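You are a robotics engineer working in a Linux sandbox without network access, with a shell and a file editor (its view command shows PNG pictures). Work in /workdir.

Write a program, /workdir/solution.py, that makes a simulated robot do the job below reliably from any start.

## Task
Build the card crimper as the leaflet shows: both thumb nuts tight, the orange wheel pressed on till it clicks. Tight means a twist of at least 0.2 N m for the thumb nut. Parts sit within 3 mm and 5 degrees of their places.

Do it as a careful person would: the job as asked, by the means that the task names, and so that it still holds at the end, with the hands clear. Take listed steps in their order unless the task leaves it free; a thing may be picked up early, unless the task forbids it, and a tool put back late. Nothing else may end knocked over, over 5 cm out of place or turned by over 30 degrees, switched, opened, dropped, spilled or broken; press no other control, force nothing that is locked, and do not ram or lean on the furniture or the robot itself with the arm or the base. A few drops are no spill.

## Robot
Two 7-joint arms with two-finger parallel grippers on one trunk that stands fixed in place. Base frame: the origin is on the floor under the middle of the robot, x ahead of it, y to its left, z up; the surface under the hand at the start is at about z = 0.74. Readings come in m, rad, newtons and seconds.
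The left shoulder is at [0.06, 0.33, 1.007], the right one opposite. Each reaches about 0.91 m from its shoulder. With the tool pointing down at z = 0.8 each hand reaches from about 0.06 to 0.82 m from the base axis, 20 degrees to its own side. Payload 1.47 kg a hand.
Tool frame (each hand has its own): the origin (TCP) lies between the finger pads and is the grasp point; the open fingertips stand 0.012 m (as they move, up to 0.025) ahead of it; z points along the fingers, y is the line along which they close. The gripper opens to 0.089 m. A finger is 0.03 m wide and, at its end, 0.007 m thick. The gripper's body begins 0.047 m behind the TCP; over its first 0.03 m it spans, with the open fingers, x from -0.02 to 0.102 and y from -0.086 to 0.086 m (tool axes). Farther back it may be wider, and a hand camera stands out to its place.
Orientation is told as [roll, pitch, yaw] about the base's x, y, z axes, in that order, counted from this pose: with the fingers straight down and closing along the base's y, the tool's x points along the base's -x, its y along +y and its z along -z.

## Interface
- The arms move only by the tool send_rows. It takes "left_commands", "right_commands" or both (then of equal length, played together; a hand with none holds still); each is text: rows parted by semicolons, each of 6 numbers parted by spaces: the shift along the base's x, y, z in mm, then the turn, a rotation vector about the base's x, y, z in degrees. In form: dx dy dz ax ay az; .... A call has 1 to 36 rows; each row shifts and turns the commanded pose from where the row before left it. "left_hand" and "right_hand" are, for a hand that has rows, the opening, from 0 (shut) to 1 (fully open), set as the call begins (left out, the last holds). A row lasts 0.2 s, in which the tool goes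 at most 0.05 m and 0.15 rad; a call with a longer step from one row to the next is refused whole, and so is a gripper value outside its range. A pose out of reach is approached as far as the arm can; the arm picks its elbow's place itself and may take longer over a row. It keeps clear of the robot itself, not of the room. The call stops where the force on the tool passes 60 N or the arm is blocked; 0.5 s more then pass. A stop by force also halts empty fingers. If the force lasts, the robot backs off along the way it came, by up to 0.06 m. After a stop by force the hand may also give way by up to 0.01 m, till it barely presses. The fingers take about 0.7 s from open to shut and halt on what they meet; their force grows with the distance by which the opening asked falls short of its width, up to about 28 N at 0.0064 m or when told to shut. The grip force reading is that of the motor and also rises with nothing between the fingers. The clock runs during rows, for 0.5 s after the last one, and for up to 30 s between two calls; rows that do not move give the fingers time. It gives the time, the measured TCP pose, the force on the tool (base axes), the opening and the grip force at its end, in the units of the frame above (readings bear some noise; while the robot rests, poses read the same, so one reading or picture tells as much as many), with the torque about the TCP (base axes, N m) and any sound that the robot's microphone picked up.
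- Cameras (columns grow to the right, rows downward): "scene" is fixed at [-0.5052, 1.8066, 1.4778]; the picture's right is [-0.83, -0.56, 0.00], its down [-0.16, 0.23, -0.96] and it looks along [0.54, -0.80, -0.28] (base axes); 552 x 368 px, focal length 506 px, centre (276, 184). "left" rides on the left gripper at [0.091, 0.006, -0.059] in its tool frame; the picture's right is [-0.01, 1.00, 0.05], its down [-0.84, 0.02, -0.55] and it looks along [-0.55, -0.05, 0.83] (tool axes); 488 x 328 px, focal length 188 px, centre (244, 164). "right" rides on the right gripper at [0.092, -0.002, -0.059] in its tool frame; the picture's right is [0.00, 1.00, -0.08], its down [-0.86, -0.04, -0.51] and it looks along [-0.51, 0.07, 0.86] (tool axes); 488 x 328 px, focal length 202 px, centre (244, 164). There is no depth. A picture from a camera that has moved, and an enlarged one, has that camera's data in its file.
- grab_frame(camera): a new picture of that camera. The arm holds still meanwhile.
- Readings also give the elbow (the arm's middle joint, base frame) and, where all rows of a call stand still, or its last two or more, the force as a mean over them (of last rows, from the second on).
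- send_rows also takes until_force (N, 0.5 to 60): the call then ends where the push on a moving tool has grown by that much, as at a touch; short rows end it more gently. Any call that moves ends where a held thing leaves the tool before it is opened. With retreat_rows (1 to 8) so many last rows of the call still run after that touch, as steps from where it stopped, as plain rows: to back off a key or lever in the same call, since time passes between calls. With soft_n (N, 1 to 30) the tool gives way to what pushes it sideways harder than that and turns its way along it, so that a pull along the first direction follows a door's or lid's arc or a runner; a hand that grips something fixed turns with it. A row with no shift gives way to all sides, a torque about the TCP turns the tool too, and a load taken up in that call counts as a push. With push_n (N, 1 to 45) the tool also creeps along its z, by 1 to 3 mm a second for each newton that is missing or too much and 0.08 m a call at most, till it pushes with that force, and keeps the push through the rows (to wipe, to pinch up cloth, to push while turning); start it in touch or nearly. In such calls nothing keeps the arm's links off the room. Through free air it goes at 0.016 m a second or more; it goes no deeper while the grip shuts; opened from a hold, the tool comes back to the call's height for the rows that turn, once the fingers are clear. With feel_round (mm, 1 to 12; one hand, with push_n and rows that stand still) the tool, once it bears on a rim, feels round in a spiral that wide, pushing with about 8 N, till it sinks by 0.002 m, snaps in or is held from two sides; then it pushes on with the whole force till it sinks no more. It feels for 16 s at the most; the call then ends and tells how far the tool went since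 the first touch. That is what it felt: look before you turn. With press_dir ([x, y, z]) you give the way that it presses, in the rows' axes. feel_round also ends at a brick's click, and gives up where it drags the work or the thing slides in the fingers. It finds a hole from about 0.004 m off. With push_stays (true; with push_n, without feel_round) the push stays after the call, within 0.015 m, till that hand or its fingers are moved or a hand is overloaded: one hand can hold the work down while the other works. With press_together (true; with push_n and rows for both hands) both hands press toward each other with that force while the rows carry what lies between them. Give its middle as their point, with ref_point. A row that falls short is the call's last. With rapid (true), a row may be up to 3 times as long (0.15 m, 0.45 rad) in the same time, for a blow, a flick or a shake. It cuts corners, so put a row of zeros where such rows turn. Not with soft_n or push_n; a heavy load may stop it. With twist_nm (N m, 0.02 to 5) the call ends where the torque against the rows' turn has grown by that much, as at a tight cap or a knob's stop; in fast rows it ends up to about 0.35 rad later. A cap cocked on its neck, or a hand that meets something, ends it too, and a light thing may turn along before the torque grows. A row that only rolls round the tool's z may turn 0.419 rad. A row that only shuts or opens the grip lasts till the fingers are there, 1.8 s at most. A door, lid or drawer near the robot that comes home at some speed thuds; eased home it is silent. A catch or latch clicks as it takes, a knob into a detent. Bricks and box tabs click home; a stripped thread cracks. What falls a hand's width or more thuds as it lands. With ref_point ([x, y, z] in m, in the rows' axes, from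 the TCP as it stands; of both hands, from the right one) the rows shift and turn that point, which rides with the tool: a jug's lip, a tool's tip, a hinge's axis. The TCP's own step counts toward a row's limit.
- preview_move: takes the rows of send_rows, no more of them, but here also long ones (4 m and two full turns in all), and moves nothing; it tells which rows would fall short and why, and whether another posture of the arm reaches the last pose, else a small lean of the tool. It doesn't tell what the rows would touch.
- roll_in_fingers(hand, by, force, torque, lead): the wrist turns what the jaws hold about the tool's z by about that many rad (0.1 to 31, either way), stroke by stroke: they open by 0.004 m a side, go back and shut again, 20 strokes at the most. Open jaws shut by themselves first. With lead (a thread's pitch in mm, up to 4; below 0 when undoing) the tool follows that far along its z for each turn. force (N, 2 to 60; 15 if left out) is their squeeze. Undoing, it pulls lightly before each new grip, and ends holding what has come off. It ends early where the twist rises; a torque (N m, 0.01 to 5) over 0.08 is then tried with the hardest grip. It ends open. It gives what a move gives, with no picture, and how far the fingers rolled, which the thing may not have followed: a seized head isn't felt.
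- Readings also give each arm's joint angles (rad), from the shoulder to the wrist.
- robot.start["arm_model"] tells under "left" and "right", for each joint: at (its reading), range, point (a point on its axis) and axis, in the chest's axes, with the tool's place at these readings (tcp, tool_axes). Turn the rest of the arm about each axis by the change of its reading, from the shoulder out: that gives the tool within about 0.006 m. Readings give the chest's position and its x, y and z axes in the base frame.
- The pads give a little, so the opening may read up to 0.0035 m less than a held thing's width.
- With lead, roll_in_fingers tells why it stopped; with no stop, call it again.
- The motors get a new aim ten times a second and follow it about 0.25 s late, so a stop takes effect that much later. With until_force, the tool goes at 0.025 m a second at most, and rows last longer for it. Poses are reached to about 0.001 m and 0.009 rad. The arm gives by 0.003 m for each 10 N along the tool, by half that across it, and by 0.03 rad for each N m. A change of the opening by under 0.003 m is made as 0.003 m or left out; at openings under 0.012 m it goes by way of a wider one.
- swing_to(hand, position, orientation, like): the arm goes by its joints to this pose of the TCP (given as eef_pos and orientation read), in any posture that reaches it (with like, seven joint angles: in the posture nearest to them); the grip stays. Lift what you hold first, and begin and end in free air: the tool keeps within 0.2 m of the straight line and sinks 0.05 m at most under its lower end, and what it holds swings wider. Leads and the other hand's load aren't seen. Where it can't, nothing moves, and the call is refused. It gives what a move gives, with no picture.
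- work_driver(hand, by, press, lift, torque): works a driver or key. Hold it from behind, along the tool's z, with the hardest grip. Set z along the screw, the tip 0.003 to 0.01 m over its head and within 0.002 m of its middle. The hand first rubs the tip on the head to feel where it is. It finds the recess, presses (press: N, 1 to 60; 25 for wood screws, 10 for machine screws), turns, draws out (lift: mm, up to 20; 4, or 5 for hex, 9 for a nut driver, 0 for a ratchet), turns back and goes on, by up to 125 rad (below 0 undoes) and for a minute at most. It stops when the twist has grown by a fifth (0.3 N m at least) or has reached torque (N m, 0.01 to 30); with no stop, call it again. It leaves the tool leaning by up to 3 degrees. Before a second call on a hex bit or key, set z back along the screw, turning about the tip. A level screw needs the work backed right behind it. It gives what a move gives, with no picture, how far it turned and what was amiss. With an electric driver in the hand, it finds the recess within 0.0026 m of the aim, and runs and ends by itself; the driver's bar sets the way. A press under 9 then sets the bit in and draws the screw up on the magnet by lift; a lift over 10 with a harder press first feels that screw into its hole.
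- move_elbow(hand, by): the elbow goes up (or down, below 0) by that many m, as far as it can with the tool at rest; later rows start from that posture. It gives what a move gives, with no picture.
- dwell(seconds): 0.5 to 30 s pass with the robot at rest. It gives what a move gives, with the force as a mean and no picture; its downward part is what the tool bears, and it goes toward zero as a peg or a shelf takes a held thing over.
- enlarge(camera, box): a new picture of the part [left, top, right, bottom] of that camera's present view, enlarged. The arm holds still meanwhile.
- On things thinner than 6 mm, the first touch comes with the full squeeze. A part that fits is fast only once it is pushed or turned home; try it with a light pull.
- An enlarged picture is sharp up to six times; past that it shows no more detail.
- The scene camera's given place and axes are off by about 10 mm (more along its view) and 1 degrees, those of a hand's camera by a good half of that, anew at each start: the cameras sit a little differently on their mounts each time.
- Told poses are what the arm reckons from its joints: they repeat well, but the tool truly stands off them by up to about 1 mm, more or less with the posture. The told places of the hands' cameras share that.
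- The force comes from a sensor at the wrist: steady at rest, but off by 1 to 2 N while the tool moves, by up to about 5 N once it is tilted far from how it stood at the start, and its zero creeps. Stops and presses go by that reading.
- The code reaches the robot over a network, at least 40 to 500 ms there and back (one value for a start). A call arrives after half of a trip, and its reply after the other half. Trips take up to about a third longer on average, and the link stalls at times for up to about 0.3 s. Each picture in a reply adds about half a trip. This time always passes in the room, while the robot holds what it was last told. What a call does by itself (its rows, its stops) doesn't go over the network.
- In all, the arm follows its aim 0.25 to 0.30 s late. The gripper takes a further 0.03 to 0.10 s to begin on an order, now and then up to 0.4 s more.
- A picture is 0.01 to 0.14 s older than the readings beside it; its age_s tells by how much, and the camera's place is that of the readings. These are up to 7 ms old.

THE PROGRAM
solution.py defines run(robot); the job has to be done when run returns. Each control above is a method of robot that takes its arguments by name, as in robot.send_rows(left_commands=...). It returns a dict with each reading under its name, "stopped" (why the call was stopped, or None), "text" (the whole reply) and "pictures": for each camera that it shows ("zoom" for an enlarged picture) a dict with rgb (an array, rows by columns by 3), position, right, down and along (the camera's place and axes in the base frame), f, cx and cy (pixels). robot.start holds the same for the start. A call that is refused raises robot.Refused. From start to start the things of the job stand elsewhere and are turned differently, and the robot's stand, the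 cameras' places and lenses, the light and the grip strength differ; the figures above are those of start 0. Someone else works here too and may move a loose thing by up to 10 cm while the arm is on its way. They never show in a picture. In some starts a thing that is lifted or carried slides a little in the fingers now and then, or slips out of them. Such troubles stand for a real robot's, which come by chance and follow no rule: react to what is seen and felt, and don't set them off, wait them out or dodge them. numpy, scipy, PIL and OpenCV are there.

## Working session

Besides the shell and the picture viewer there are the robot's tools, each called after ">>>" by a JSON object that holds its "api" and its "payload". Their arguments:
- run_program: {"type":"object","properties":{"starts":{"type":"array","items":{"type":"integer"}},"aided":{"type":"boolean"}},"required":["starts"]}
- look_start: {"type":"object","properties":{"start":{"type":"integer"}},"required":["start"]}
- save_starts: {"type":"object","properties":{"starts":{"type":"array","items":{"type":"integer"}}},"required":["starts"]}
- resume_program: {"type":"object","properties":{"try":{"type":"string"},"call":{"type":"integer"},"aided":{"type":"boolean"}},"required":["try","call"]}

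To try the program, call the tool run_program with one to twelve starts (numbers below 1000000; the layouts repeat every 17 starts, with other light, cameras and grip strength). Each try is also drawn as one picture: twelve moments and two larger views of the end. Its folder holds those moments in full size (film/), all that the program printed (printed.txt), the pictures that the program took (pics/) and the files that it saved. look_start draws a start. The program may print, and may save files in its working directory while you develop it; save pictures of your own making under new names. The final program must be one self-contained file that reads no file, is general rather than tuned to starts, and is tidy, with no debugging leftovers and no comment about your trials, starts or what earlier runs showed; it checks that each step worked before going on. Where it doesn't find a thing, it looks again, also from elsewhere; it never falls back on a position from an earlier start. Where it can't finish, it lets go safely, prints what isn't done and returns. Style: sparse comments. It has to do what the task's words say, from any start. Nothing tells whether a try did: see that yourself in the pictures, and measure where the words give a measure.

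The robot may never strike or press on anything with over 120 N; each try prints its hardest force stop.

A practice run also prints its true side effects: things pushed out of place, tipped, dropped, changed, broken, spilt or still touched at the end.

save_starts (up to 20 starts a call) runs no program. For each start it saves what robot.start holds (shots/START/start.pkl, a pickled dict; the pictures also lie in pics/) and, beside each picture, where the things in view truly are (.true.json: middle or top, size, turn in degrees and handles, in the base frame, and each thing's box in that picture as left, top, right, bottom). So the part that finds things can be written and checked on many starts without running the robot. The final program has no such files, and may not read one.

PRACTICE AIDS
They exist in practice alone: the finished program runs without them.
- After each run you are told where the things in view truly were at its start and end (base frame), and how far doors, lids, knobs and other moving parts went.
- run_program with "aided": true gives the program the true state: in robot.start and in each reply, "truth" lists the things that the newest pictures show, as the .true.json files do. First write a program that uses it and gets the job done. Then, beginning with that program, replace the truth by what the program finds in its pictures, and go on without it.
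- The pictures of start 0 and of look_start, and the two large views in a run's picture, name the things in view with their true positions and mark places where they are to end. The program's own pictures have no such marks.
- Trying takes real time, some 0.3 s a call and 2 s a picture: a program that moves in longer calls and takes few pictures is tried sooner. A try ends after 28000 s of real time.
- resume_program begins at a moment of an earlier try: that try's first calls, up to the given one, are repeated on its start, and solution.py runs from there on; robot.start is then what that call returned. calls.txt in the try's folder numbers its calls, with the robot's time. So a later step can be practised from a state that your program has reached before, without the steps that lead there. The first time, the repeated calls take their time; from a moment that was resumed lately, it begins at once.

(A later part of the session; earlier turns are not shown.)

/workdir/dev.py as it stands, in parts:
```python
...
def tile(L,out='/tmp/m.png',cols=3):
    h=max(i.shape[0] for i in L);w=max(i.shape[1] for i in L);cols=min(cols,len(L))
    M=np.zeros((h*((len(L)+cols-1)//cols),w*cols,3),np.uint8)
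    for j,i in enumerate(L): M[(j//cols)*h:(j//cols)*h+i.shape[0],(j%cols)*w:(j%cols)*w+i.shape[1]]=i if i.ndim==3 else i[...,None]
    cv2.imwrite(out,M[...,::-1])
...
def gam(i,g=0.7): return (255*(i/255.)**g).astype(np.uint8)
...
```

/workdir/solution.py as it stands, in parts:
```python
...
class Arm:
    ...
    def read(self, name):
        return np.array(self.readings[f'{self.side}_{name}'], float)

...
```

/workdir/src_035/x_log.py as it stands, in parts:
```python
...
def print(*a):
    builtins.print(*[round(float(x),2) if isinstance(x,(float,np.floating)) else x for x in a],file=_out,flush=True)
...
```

```bash
cd /workdir && ls runs/037_start294/pics | tail -24 && tail -22 runs/037_start294/calls.txt | cut -c1-260 && cat pv.py
```

```text
591_zoom.json
591_zoom.png
597_zoom.json
597_zoom.png
605_zoom.json
605_zoom.png
609_zoom.json
609_zoom.png
612_zoom.json
612_zoom.png
615_zoom.json
615_zoom.png
624_zoom.json
624_zoom.png
625_zoom.json
625_zoom.png
630_zoom.json
630_zoom.png
631_zoom.json
631_zoom.png
647_zoom.json
647_zoom.png
648_zoom.json
648_zoom.png
572 1361.4 s send_rows
573 1362.9 s send_rows
574 1363.0 s enlarge
575 1363.3 s enlarge
576 1365.0 s send_rows
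577 1369.2 s send_rows
578 1370.4 s send_rows
579 1371.5 s send_rows
580 1372.7 s send_rows
581 1373.9 s send_rows
582 1375.0 s send_rows
583 1376.2 s send_rows
584 1377.8 s send_rows
585 1380.3 s send_rows
586 1382.7 s send_rows
587 1384.6 s send_rows
588 1386.6 s send_rows
589 1389.7 s swing_to
590 1389.8 s enlarge
591 1390.5 s enlarge
592 1393.0 s send_rows
593 1396.3 s swing_to
# usage: pv.py RUN from to [cols]  -> tiles of the program's own pictures, by index from the end if negative
exec(open('/workdir/dev.py').read())
F=sorted(glob.glob(f'/workdir/runs/{sys.argv[1]}/pics/*_zoom.png'))[int(sys.argv[2]):int(sys.argv[3]) or None]; L=[]
for f in F:
    j=json.load(open(f[:-3]+'json')); print(f[-12:-9],np.array(j['position'])*1000,j['along'],j['f'])
    L.append(gam(cv2.imread(f)[...,::-1]))
tile(L,cols=int(sys.argv[4]) if len(sys.argv)>4 else 3)
```

View /workdir/runs/037_start294/film.png

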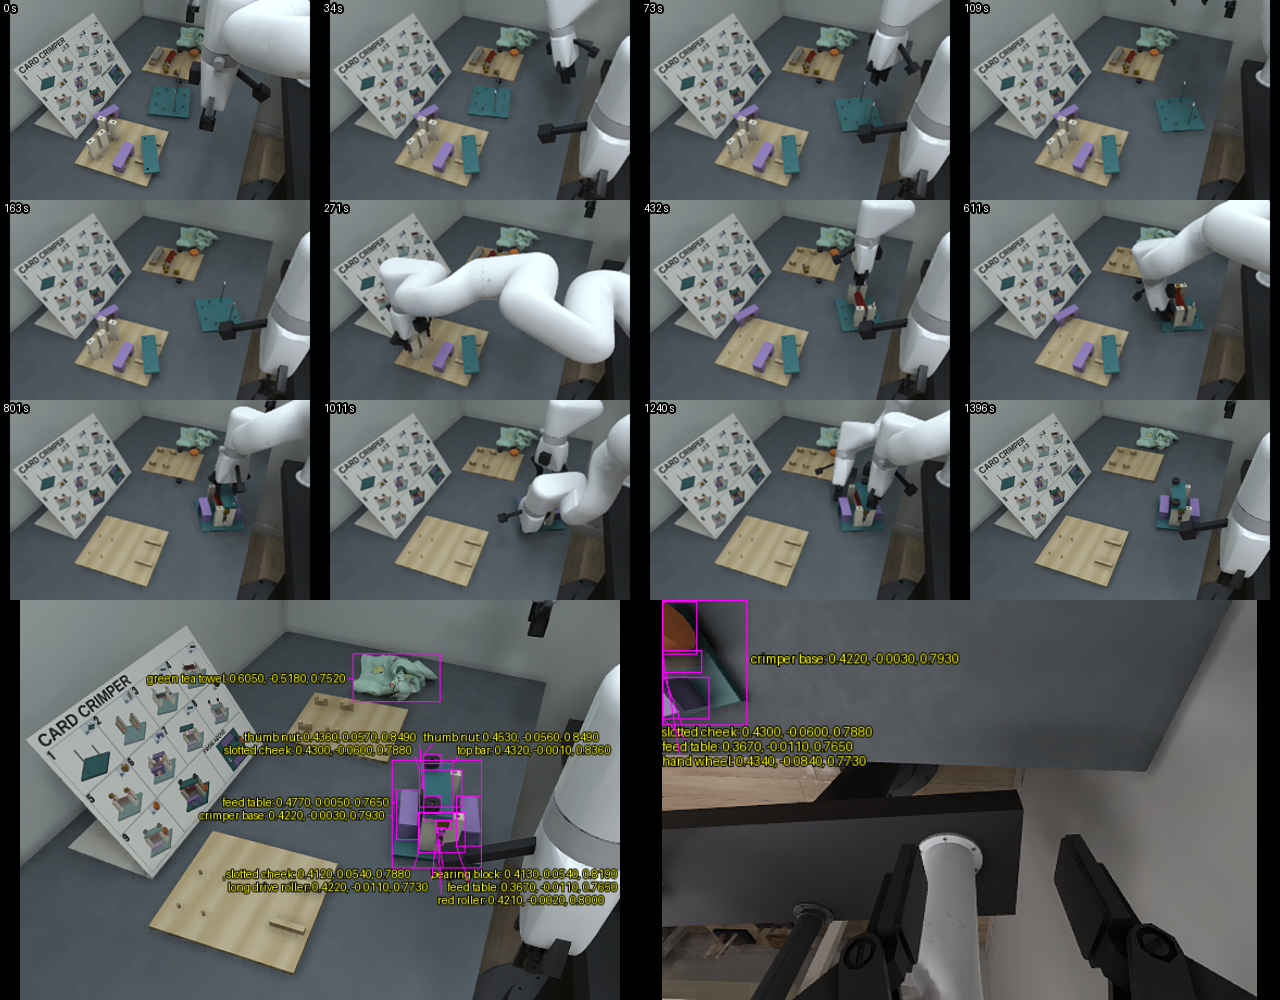

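```bash
cd /workdir && export OMP_NUM_THREADS=1 OPENBLAS_NUM_THREADS=1 && cat > lastpics.py <<'E'
exec(open('/workdir/dev.py').read())
L=[]
for d in sorted(glob.glob(f'/workdir/runs/{sys.argv[1]}_start*')):
    f=sorted(glob.glob(d+'/pics/*_zoom.png'))[int(sys.argv[2])]
    im=np.ascontiguousarray(gam(cv2.imread(f)[...,::-1]))
    cv2.putText(im,d[-3:],(8,28),0,1,(255,255,0),2)
    L.append(im)
tile(L,cols=3)
E
python lastpics.py 037 -1; cmp solution.py runs/037_start294/solution.py && echo same
```

```text
same
```

View /tmp/m.png

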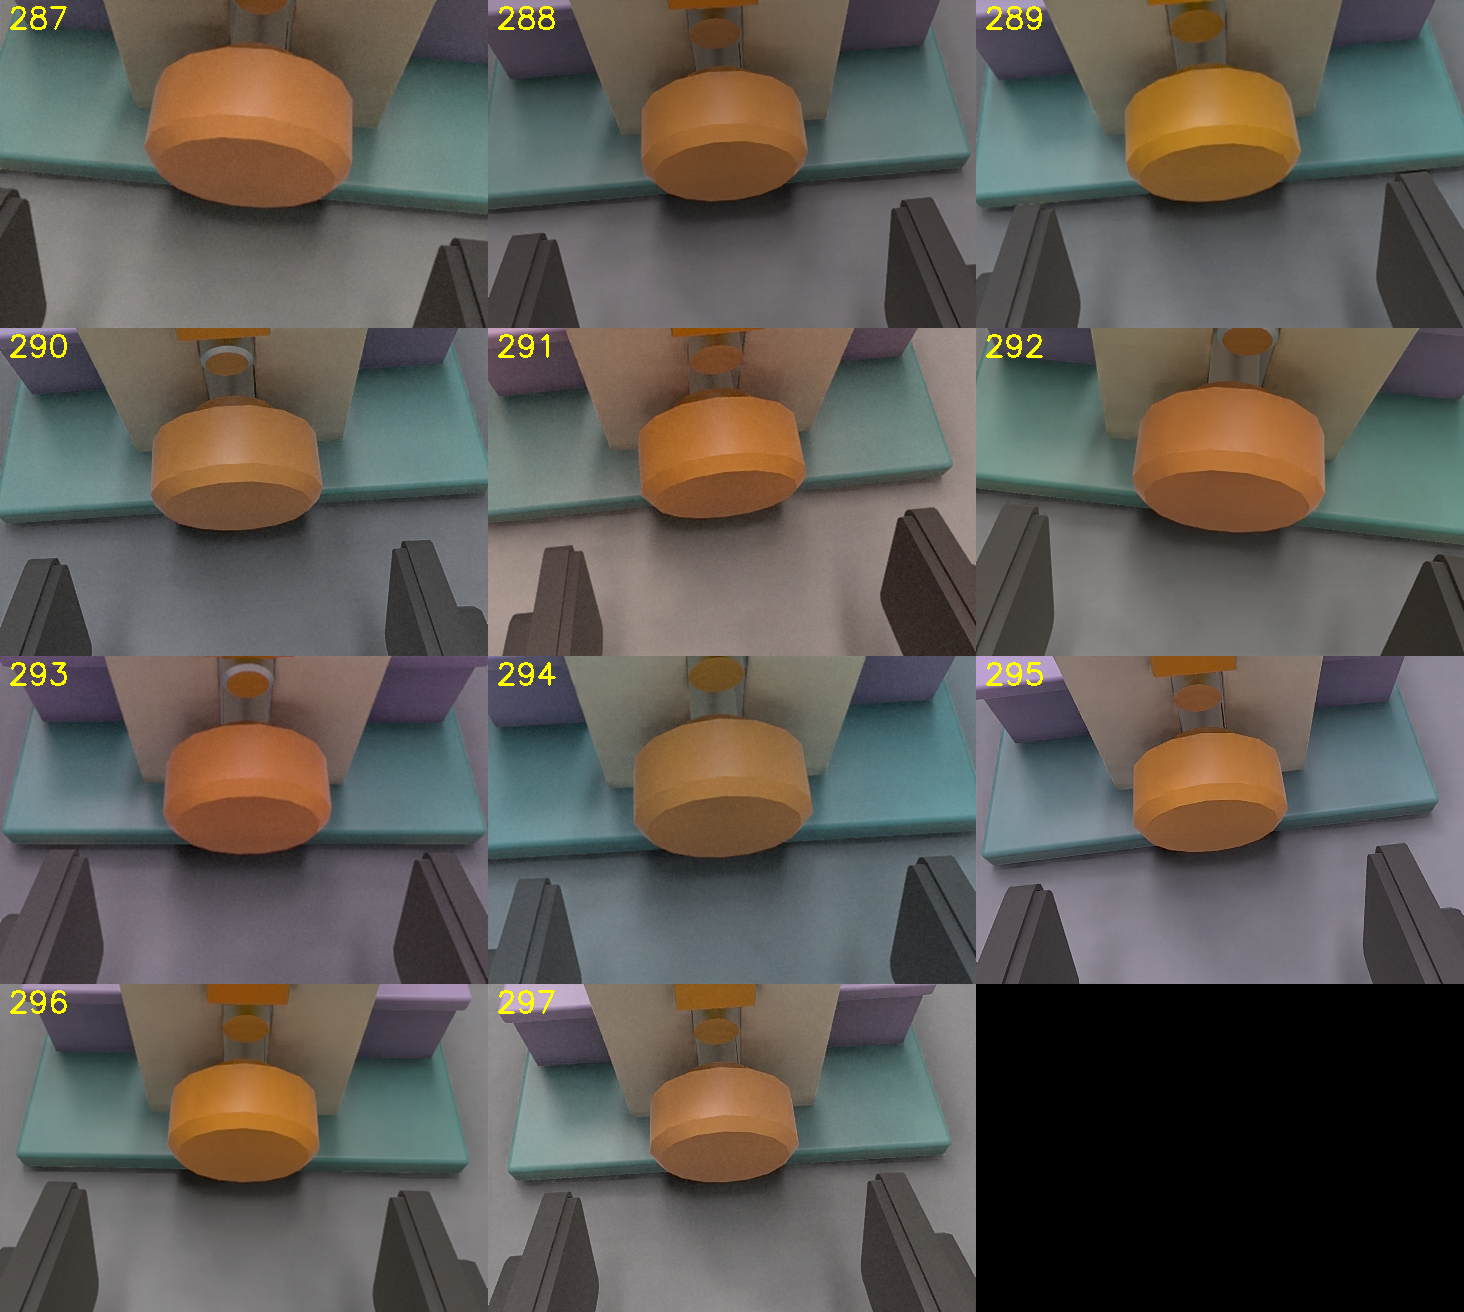

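```bash
cd /workdir && sed -n 1372,1866p solution.py
```

```text
# ---------------------------------------------------------------- fetching and fitting

class Plan:
    """Where a hand takes a part and where it lets go of it, with the openings of the fingers there."""

    def __init__(self, arm, thing, grasp, pick, put):
        self.arm, self.thing, self.grasp = arm, thing, grasp
        (self.start, self.gap), (self.end, self.release) = pick, put


class Builder(Bench):
    def first_free(self, arm, thing, hold, width, poses, margin=0.8):
        """The handiest of a part's poses at which there is room for this hold on it, and the opening there."""
        obstacles = self.obstacles(thing) + self.fence(thing) + (self.cloths if margin > 1 else [])
        for pose in sorted(poses, key=lambda pose: arm.strain(pose @ hold)):
            gap = self.opening(arm, pose @ hold, width, obstacles, (thing.shape, pose), margin)
            if gap:
                return pose, gap
        return None

    def plan(self, thing, goals, arms, steepest, rolls=(0,), pinches=None):
        """The best way to take a part to one of these poses in one grasp, or None."""
        starts = [thing.pose @ twin for twin in SYMMETRIES[thing.kind]]
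        nearer, choices = self.nearer_arm(thing.middle), []
        for grasp in grasps_at(pinches or PINCHES[thing.kind], self.scale, rolls):
            picks, puts = leans(starts, grasp.tool), leans(goals, grasp.hold)
            if picks.min() < 46 and puts.min() < steepest:
                cost = grasp.cost + picks.min() + 0.9 * puts.min() + 15 * self.misses.count((thing.kind, grasp.name))
                ends = [list(itertools.compress(starts, picks < 46)), list(itertools.compress(goals, puts < steepest))]
                choices += [(cost + 30 * (margin < 1) + 20 * (arm is not nearer), arm, grasp, margin, ends)
                            for arm in arms for margin in (2.5, 0.8)]
        for _, arm, grasp, margin, (picks, puts) in sorted(choices, key=lambda choice: choice[0]):
            pick = self.first_free(arm, thing, grasp.tool, grasp.width, picks, margin)
            put = pick and self.first_free(arm, thing, grasp.hold, grasp.width, puts)
            if put:
                return Plan(arm, thing, grasp, pick, put)
        return None

    def lying(self, thing, rests, near):
        """Poses of a part just over free spots of the table."""
        room = Shape([lathe([(thing.shape.radius + 15, z) for z in (1, 8)])], step=5.0)
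        spots = [shift(x, self.origin[1] + y, self.table) for x in (400, 460, 600) for y in (0, -220, 220, -310, 310)]
        spots = [spot for spot in spots if clearance([(room, spot)], self.obstacles(thing) + self.cloths) > 5]
        spots.sort(key=lambda spot: norm(spot[:3, 3] - near))
        rests = [rest @ shift(*-thing.shape.middle) for rest in rests]
        rests = [shift(z=6 - apply(rest, thing.shape.corners)[:, 2].min()) @ rest for rest in rests]
        return [spot @ turn(yaw * Z) @ rest for spot in spots[:4] for yaw in range(0, 360, 30) for rest in rests]

    def pick(self, plan):
        arm, thing, grasp = plan.arm, plan.thing, plan.grasp
        self.misses.append((thing.kind, grasp.name))
        over = plan.start @ grasp.tool @ shift(z=-45)
        for yaw in (None, 125, 30):
            self.travel(arm, arm.vantage(thing.middle, yaw * arm.sign, 220, self.table + 175) if yaw else over, gap=plan.gap)
            seen = refine([arm.look(corners([thing]), 3)], thing, self.obstacles(thing), (4, 4, 0, 0, 0, 5), (3, 2, 1))
            if seen.score > 0.4:
                break
        else:
            raise Lost(f'the {thing.kind} is not where it was')
        tool = seen.pose @ inv(thing.pose) @ plan.start @ grasp.tool
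        thing.pose = seen.pose
        if yaw:
            self.travel(arm, over)
        arm.move(tool @ shift(z=-30))
        arm.send(glide(arm.aim, tool, 4, eased=True), rest=1, until_force=11)
        if norm(between(arm.pose, tool)) < 3 and not arm.grip(grasp.width - 12) and abs(arm.gap - grasp.width) < 3.5:
            self.take_away(thing)
            arm.load, arm.width, thing.pose = thing, grasp.width, inv(grasp.hold)
            if self.lift(arm, 20):
                return
            self.let_go(arm, plan.gap)
            raise Failed(f'the {thing.kind} is stuck')
        arm.grip(plan.gap)
        arm.move(arm.aim @ shift(z=-35))
        raise Failed(f'the {thing.kind} was not gripped')

    def let_go(self, arm, gap):
        arm.relax()
        thing, arm.load = arm.load, None
        thing.pose = arm.pose @ thing.pose
        self.loose.append(thing)
        arm.grip(gap)
        arm.move(arm.aim @ shift(z=-40), 12, rest=2)

    def lift(self, arm, height):
        """Lifts the part, unless the crimper hangs on it. Tells whether it came."""
        start = arm.aim
        stuck = arm.send(glide(start, shift(z=height) @ start, 5), until_force=14) or arm.read('contact_force')[2] < -11
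        if stuck:
            arm.move(start, 5)
        return not stuck

    def lower(self, arm, goal, slow=()):
        """Lowers the hand till it touches, slowly near the given heights over the goal. Tells what was left."""
        heights = [arm.pose[2, 3] - goal[2, 3]]
        while heights[-1] > -4:
            heights.append(heights[-1] - np.clip(min(abs(heights[-1] - h) for h in (0, *slow)) / 4, 1.2, 4))
        arm.send([shift(z=h) @ goal for h in heights[1:]], until_force=11)
        return arm.pose[2, 3] - goal[2, 3]

    def work_in(self, arm, goal, depth, slack):
        """Lowers the part, feeling round wherever it bears on a rim. Tells what was left."""
        stops = []
        while len(stops) < 3 or stops[-3] - stops[-1] > 1:
            if stops:
                arm.feel_round()
            stops.append(self.lower(arm, goal, (depth, abs(depth - 14 * self.scale), min(depth, 16 * self.scale))))
            if stops[-1] < slack:
                break
        return stops[-1]

    def lower_to_table(self, arm, gap):
        self.lower(arm, shift(z=self.table - arm.bottom(arm.aim)) @ arm.aim)
        self.let_go(arm, gap)

    def set_down(self, arm, end, gap):
        self.travel(arm, shift(z=18) @ end @ inv(arm.load.pose), rest=3)
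        self.sight_load(arm)
        self.lower_to_table(arm, gap)

    def make_handy(self, thing):
        """Changes how a part lies that no one grasp takes to its place."""
        if not any(remedy(thing) for remedy in (self.stand_up, self.set_nearer, self.draw_out, self.shove)):
            raise Failed(f'no way to take hold of the {thing.kind}')

    def stand_up(self, thing):
        """Tips a feed table that lies on its side, by the edge of its top, so far that it settles on its feet."""
        if thing.kind != 'feed table' or abs(thing.pose[2, 1]) < 0.7:
            return False
        goals = self.lying(thing, [turn(21 * a * X) for a in SIDES], thing.middle)
        plan = self.plan(thing, goals, self.arms, 72, pinches=EDGE_PINCHES)
        if plan:
            self.pick(plan)
            self.set_down(plan.arm, plan.end, 40 * self.scale)
        return bool(plan)

    def set_nearer(self, thing):
        """Sets a part down on a free spot, as near upright as can be."""
        near = self.base[:3, 3] - 250 * Y if thing.kind == 'wheel' else thing.middle
        for rests in TIPPED:
            plan = self.plan(thing, self.lying(thing, rests, near), self.arms, 66, (0, -8, 8, -14, 14, -22, 22))
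            if plan:
                self.pick(plan)
                self.set_down(plan.arm, plan.end, plan.release)
                self.misses.pop()
                return True
        return False

    def draw_out(self, thing):
        """Draws a roller by its axle out of a corner in which the fingers do not get round it."""
        goals = [shift(z=15) @ thing.pose @ twin for twin in SYMMETRIES[thing.kind]]
        plan = 'roller' in thing.kind and self.plan(thing, goals, self.arms, 46, pinches=AXLE_PINCHES)
        if plan:
            ways = [shift(*40 * a * np.cross(thing.pose[:3, 0], Z)) for a in SIDES]
            way = min(ways, key=lambda way: self.crowding(thing, way @ thing.pose))
            self.pick(plan)
            plan.arm.move(way @ plan.arm.aim, 6)
            self.lower_to_table(plan.arm, plan.gap)
        return bool(plan)

    def crowding(self, thing, pose):
        """How closely other things hem a part in at this pose."""
        points = apply(pose, thing.shape.skin)
        room = np.min([shape.distance(apply(inv(T), points)) for shape, T in self.obstacles(thing) + self.cloths], axis=0)
        return np.mean(np.maximum(35 - room, 0) ** 2)

    def shove(self, thing):
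        """Pushes a part along with the fingertips, to where there is more room round it."""
        obstacles, body, choices = self.obstacles(thing) + self.cloths, corners([thing]), []
        leeway = min(clearance([thing], obstacles), 0) - 2
        for yaw, length in itertools.product(heading(thing.pose[:3, 0]) + np.arange(0, 360, 15), (23, 45, 90)):
            ahead = turn(yaw * Z)[:3, 0]
            way = [shift(*ahead * t) for t in np.arange(0, length + 1, 7.5)]
            far = apply(way[-1], thing.middle)[0]
            if 330 < far < max(700, thing.middle[0] + 5) and all(
                    clearance([(thing.shape, step @ thing.pose)], obstacles) > leeway for step in way):
                cost = self.crowding(thing, way[-1] @ thing.pose) + length / 20 + 3 * max(far - 760, 0)
                for slant, twin in itertools.product(SLANTS, HALF_TURN):
                    tool = turn(slant) @ upright_tool(tip(14) * Z, yaw) @ twin
                    x, y, _ = thing.middle + ahead * (((body - thing.middle) @ ahead).min() - 21 - norm(slant) / 4)
                    z = body[:, 2].min() + 3 - corners(gripper(tool, 14))[:, 2].min()
                    choices.append((cost + 10 * norm(slant), shift(x, y, z) @ tool, way))
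        for (_, start, way), arm in itertools.product(sorted(choices, key=lambda choice: choice[0]), self.arms):
            if (arm.posture(start) is not None and clearance(gripper(start, 14), [thing]) > 1
                    and all(clearance(gripper(step @ start, 14), obstacles) > 1 for step in way)
                    and arm.can_follow([self.raised(arm, start), start, way[-1] @ start])):
                self.travel(arm, shift(z=45) @ start, gap=14)
                if not arm.send(glide(arm.aim, start, 4, eased=True), rest=1, until_force=11):
                    arm.send(glide(start, way[-1] @ start, 4), until_force=11)
                arm.move(shift(z=45) @ inv(way[1]) @ arm.aim, 10)
                raise Lost(f'the {thing.kind} has been pushed along')
        return False

    def put_aside(self, arm):
        as_held = turn(rotvec(DOWN @ arm.load.pose))
        poses = self.lying(arm.load, TIPPED[0] if as_held[2, 2] > 0.7 else [as_held], arm.aim[:3, 3])
        put = self.first_free(arm, arm.load, inv(arm.load.pose), arm.width + 2, [shift(z=8) @ pose for pose in poses])
        if put is None:
            raise Failed(f'no room to put down the {arm.load.kind}')
        self.set_down(arm, *put)

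    def sight_load(self, arm):
        """Measures how the part sits in the fingers."""
        load = arm.load
        view = arm.look(corners([(load.shape, arm.pose @ shift(z=z) @ load.pose) for z in (-3, 8)]), 3)
        pad = shift(z=tip(arm.width) - 8)

        def scene(x):
            return [(view, load.shape, inv(arm.mount) @ nudged(pad, x) @ inv(pad) @ load.pose, view.fingers())]

        slips = [np.r_[-sunk * arm.pose[2, :3], 0, pitch, 0] for sunk in (0, 4, 8, 13, -4) for pitch in (0, 9, -9)]
        fits = [fit_edges(scene, (4, 0.7, 5, 1.5, 8, 1.5), (14, 10, 7, 5, 3, 2, 2), slip) for slip in slips]
        x = max(fits, key=lambda x: mean_support(scene(x)) - 0.004 * norm(x))
        if mean_support(scene(x)) < 0.4:
            return False
        pose = nudged(pad, x) @ inv(pad) @ load.pose
        axis = AXES.get(load.kind, 0 * Z)
        load.pose = pose @ turn(-axis * (rotvec(inv(load.pose) @ pose) @ axis))
        return True

    def sight_base(self, arm, hidden_by=()):
        """Corrects the base's pose from one picture; if it is not there, looks for it. Tells whether it was there."""
        view = arm.look(corners(self.crimper()))
        screens = [(shape, inv(view.pose) @ pose, 1.0) for shape, pose in hidden_by]
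        fits = [self.track_base(view, (*wide, 10, 7, 7, 5, 3, 2), screens=screens) for wide in ((), (24, 18, 14, 14))]
        base, quality = max(fits, key=lambda fit: fit[1])
        if quality > 0.42:
            self.base = base
        else:
            self.find_base(self.other(arm) if arm.load else arm)
        return quality > 0.42

    def line_up(self, arm, place, height):
        """Holds the part this far short of its place, going by the pictures. Tells the tool's pose for the place."""
        for _ in range(5):
            self.travel(arm, self.base @ place @ shift(z=height) @ inv(arm.load.pose), rest=3)
            if not self.sight_load(arm):
                break
            if self.sight_base(arm, arm.bodies(arm.pose)[-1:]):
                if norm(between(arm.aim, self.base @ place @ shift(z=height) @ inv(arm.load.pose))) < 4:
                    return self.base @ place @ inv(arm.load.pose)
        raise Failed(f'the {arm.load.kind} could not be lined up')

    def insert(self, plan, place, depth):
        arm = plan.arm
        for _ in range(3):
            goal = self.line_up(arm, place, depth + 14)
            arm.move(shift(z=depth + 5) @ goal, 5, rest=1)
            slack = 4.5 if plan.thing.kind == 'nut' else 1.5
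            left = self.work_in(arm, goal, depth, slack)
            if left < slack + 1 or not self.lift(arm, depth + 14 - left):
                return self.let_go(arm, plan.release)
        raise Failed(f'the {plan.thing.kind} does not go in')

    def locate(self, arm, thing, place, depth):
        """Finds a part at or over its place in a picture. Tells by how much it is off: sideways, along, and in tilt."""
        for yaw in (None, 40, 130):
            goal = self.base @ place
            if yaw:
                self.travel(arm, arm.vantage(goal[:3, 3], yaw * arm.sign, 200, self.table + 175), gap=OPEN)
            if not self.sight_base(arm, [(thing.shape, goal)]):
                continue
            goal = self.base @ place
            poses = [goal @ shift(z=z) @ turn(spin * Z) for z in np.arange(0, min(depth, 30) + 4, 4)
                     for spin in ((0, 8, 16, 24) if thing.kind in ('nut', 'wheel') else (0,))]
            view = arm.look(corners((thing.shape, pose) for pose in poses), 3)
            fits = [refine([view], Thing(thing.kind, thing.shape, pose), self.crimper(), (1.5, 1.5, 2, 3, 3, 3), (3, 2, 1))
                    for pose in poses]
            seen = max(fits, key=lambda fit: fit.score - 0.003 * norm(fit.pose[:3, 3] - goal[:3, 3]))
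            off = inv(goal) @ seen.pose
            x, y, z = apply(off, thing.shape.middle) - thing.shape.middle
            axis = AXES.get(thing.kind, Z)
            if seen.score > 0.42:
                thing.pose, thing.score = seen.pose, seen.score
                return np.hypot(x, y), z, angle(off[:3, :3] @ axis, axis)
        raise Lost(f'the {thing.kind} is not at its place')

    def seated(self, arm, thing, place, depth):
        sideways, along, tilt = self.locate(arm, thing, place, depth)
        return sideways < 2.5 and along < 2.5 and tilt < 4.5

    def bring(self, thing, place, depth):
        """One go at taking a part to its place. Tells whether it is there."""
        self.inspect(thing)
        sideways = thing.kind == 'wheel'
        goals = [self.base @ place @ twin for twin in SYMMETRIES[thing.kind]]
        plan = self.plan(thing, goals, [self.right], 66) if sideways else self.plan(thing, goals, self.arms, 30)
        if plan is None:
            self.make_handy(thing)
            return False
        self.pick(plan)
        thing.pose = thing.pose @ inv(plan.end) @ self.base @ place
        try:
            (self.press_on if sideways else self.insert)(plan, place, depth)
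        except Lost as trouble:
            if norm((thing.middle - self.base[:3, 3])[:2]) > 110:
                raise
            report(trouble)
            plan.arm.move(plan.arm.aim @ shift(z=-40), rest=2)
            self.loose.append(thing)
        return self.seated(plan.arm, thing, place, depth) and (not sideways or plan.arm.heard_click())

    def fit_part(self, kind, place, depth):
        last, self.misses, self.phantoms = None, [], []
        for attempt in range(10):
            if last is not None or not self.stock(kind):
                self.search(kind, last)
            if not self.stock(kind):
                raise Failed(f'the {kind} was not found')
            things = sorted(self.stock(kind), key=lambda thing: angle(thing.pose[:3, 2], Z) + thing.middle[0] / 10)
            thing, last = things[attempt // 3 % len(things)], None
            try:
                if self.bring(thing, place, depth):
                    self.loose.remove(thing)
                    return thing
            except Failed as trouble:
                report(trouble)
                if isinstance(trouble, Lost):
                    last, self.loose = thing.middle, [other for other in self.loose if other is not thing]
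                self.free_hands()
        raise Failed(f'the {kind} could not be fitted')

    def free_hands(self):
        for arm in self.arms:
            with suppress(Failed):
                if arm.load:
                    self.put_aside(arm)
            with suppress(Failed):
                if arm.load:
                    self.lower_to_table(arm, arm.width + 10)

    def corner_hold(self, nut):
        """A hand with its poses over and on a corner of the base, clear of the hand that turns this nut, or None."""
        swept = [(Shape([lathe([(50, -25), (125, 45), (125, 100), (85, 330)])], step=8.0), shift(*nut + 24 * Z))]
        stances = itertools.product(self.arms, (90, 115, 65, 140), (20, 28, 36, 44), (0, 45, -45, 90, -90))
        choices = []
        for arm, bearing, slant, spin in stances:
            tool = turn(bearing * arm.sign * Z) @ turn(slant * Y) @ turn((180 + spin) * Z) @ DOWN
            tips = corners(gripper(tool, 0)[1:])
            lowest = tips[tips[:, 2] < tips[:, 2].min() + 0.5].mean(0)
            for corner in apply(self.base, np.vstack([box(70, 65, [12]), box(34, 58, [52.3])]) * self.scale):
                cost = slant + abs(bearing - 95) / 5 - norm(corner - nut) / 4 + 15 * (arm is self.busy)
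                hold = shift(*corner - lowest) @ tool
                choices.append((cost + 30 * sum(norm(between(hold, miss)) < 30 for miss in self.bad_holds), arm, hold))
        for _, arm, tool in sorted(choices, key=lambda choice: choice[0]):
            hand, obstacles, over = gripper(tool, 0), self.obstacles(), shift(z=self.table + 160 - tool[2, 3]) @ tool
            if (self.within_bounds(gripper(shift(z=-6) @ tool, 0)) and clearance(hand, swept) > 5
                    and clearance(hand[:1], obstacles + self.cloths) > 10
                    and all(clearance(gripper(shift(z=z) @ tool, 0), obstacles) > 3.5 for z in range(4, 110, 4))
                    and arm.can_follow([self.raised(arm, over), over, tool])):
                return arm, over, tool
        return None

    def nut_grip(self, arm, pose):
        grasp = Grasp(PINCHES['nut'][0], self.scale, 1, 0, 0, 5)
        return min((pose @ twin @ grasp.tool for twin in SYMMETRIES['nut']), key=arm.strain)

    def screw(self, pose, undo=False):
        """Rolls a nut down while the other hand keeps the crimper from turning along. Tells whether it got tight."""
        stance = self.corner_hold(pose[:3, 3])
        if stance is None:
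            self.turn_crimper(heading(self.base[:3, 0]) + 30)
            return False
        helper, over, hold = stance
        arm = self.other(helper)
        tool = self.nut_grip(arm, pose)
        self.bad_holds.append(hold)
        self.travel(helper, over, rest=3, gap=0)
        if self.lower(helper, hold) > 4:
            raise Failed('the crimper could not be held down')
        self.bad_holds.pop()
        helper.send(glide(helper.aim, shift(z=helper.pose[2, 3] - hold[2, 3] - 5) @ hold, 1.5), rest=2)
        self.together = True
        try:
            self.travel(arm, tool @ shift(z=-30), gap=NUT_GAP)
            arm.send(glide(arm.aim, tool, 4, eased=True), rest=2, until_force=11)
            if undo:
                arm.roll(-6, -THREAD, 2 * TWIST)
            for _ in range(3):
                arm.unwind(shift(z=arm.pose[2, 3] - tool[2, 3]) @ tool)
                if arm.roll(31, THREAD, TWIST):
                    return True
            return False
        finally:
            self.together = False
            arm.move(arm.aim @ shift(z=-30), 12)
            self.park(arm)

    def tighten(self, nut, place):
        """Screws a nut that sits on its rod down onto the top bar."""
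        tight = False
        for _ in range(5):
            self.travel(self.busy, self.nut_grip(self.busy, self.base @ place @ shift(z=45)), gap=NUT_GAP)
            _, height, _ = self.locate(self.busy, nut, place, 8)
            if tight and height < 1.6:
                return
            tight = self.screw(self.base @ place @ shift(z=max(height, 0)), undo=tight)
        raise Failed('a nut did not get tight')

    def turn_crimper(self, yaw):
        """Turns the crimper round on the spot, with the open fingers as a spanner on its top bar."""
        for _ in range(7):
            rest = wrap(yaw - heading(self.base[:3, 0]))
            if abs(rest) < 7:
                return
            bar = next(thing for thing in self.crimper() if thing.kind == 'top bar')
            play = np.degrees(np.arccos(2 * bar.shape.high[1] / np.hypot(OPEN, 30)) - np.arctan(30 / OPEN))
            stroke = rest / np.ceil(abs(rest) / 70)
            stages = [(0, play - 12), (0, play - 6)] + [(a, play) for a in np.linspace(0, stroke, int(abs(stroke) / 3) + 2)]
            for arm, twin in itertools.product((self.busy, self.other(self.busy)), HALF_TURN):
                way = [self.base @ turn(a * Z) @ inv(self.base) @ bar.pose @ turn(np.sign(rest) * b * Z) @ twin
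                       @ shift(z=tip(OPEN) + 1.5) @ DOWN for a, b in stages + [(stroke, play - 7)]]
                if arm.can_follow([self.raised(arm, way[0])] + way):
                    break
            self.travel(arm, way[0] @ shift(z=-35), gap=OPEN)
            if not arm.send(glide(arm.aim, way[0], 4, eased=True), rest=1, until_force=11):
                arm.send(way[1:-1], rest=1)
                self.base = self.base @ turn(between(way[2], arm.pose)[5] * Z)
                arm.send(glide(arm.aim, way[-1], 4))
            arm.move(arm.aim @ shift(z=-50), rest=2)
            self.sight_base(arm)
        raise Failed('the crimper could not be turned')

    def back_up(self, arm):
        """Sets a hand's fingertips against the far cheek, at the height of the drive roller."""
        touch = self.base @ shift(-63 * self.scale, 0, 38 * self.scale) @ turn(-20 * Y) @ DOWN @ shift(15.5, 0, -tip(34))
        self.travel(arm, shift(*-22 * self.base[:3, 0]) @ touch, gap=34)
        arm.send(glide(arm.aim, shift(*-1.5 * self.base[:3, 0]) @ touch, 3, eased=True), rest=1, until_force=11)

    def press_home(self, arm, goal):
        """Presses along the rollers, harder and harder, and lets up again. Tells whether it clicked."""
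        outward = self.base[:3, 0]
        for beyond in range(6, 40, 3):
            if arm.heard_click() or arm.read('contact_force') @ outward > 50:
                break
            arm.send(glide(arm.aim, shift(*-beyond * outward) @ goal, 1.5))
        arm.send(glide(arm.aim, shift(*-2 * outward) @ goal, 4))
        return arm.heard_click()

    def press_on(self, plan, place, depth):
        """Slides the wheel onto the stub and presses it, while the other hand backs the crimper."""
        arm, other = plan.arm, self.other(plan.arm)
        self.line_up(arm, place, depth + 14)
        self.together = True
        try:
            self.back_up(other)
            for _ in range(3):
                goal = self.line_up(arm, place, depth + 8)
                outward, arm.heard = self.base[:3, 0], ''
                arm.move(shift(*(depth + 4) * outward) @ goal, 5, rest=1)
                arm.send(glide(arm.aim, shift(*-3 * outward) @ goal, 1.4), rest=1, until_force=11)
                on_stub = arm.heard_click() or between(goal, arm.pose)[:3] @ outward < depth - 9
                if on_stub and self.press_home(arm, goal):
                    return self.let_go(arm, plan.release)
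                arm.move(shift(*(depth + 8) * outward) @ goal, 4)
            raise Failed('the wheel does not go on')
        finally:
            self.together = False
            other.move(shift(*-25 * self.base[:3, 0]) @ other.aim, 10)
            self.park(other)

    def prepare(self):
        for action in (self.measure_up, self.draw_base_near, self.measure_finely, self.survey):
            persist(action)

    def next_step(self):
        kind, place, depth = STEPS[len(self.built)]
        place, depth = shift(*place[:3, 3] * (self.scale - 1)) @ place, depth * self.scale
        if kind == 'nut':
            persist(self.tighten, self.fit_part(kind, shift(z=6) @ place, depth - 6), place)
        elif kind == 'wheel':
            persist(self.turn_crimper, -80)
            self.fit_part(kind, place, depth)
        else:
            self.fit_part(kind, place, depth)
        self.built.append((kind, place))

    def stand_back(self):
        self.free_hands()
        for arm in sorted(self.arms, key=lambda arm: -arm.aim[2, 3]):
            with suppress(Failed):
                persist(self.park, arm)


def run(robot):
    builder = Builder(robot)
    try:
        builder.prepare()
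        while len(builder.built) < len(STEPS):
            builder.next_step()
        print('The crimper is built: both nuts are tight and the wheel has clicked on.')
    except Exception as trouble:
        print(f'Stopped: {trouble}. Not done:', ', '.join(step[0] for step in STEPS[len(builder.built):]))
    builder.stand_back()
```

```bash
cd /workdir && export OMP_NUM_THREADS=1 OPENBLAS_NUM_THREADS=1 && python pv.py 037_start292 -20 0 4 >/dev/null; python - <<'E'
import cv2
im=cv2.imread('/tmp/m.png'); print(im.shape)
cv2.imwrite('/tmp/m.png',cv2.resize(im,None,fx=0.75,fy=0.75,interpolation=cv2.INTER_AREA))
E
```

```text
(1640, 1952, 3)
```

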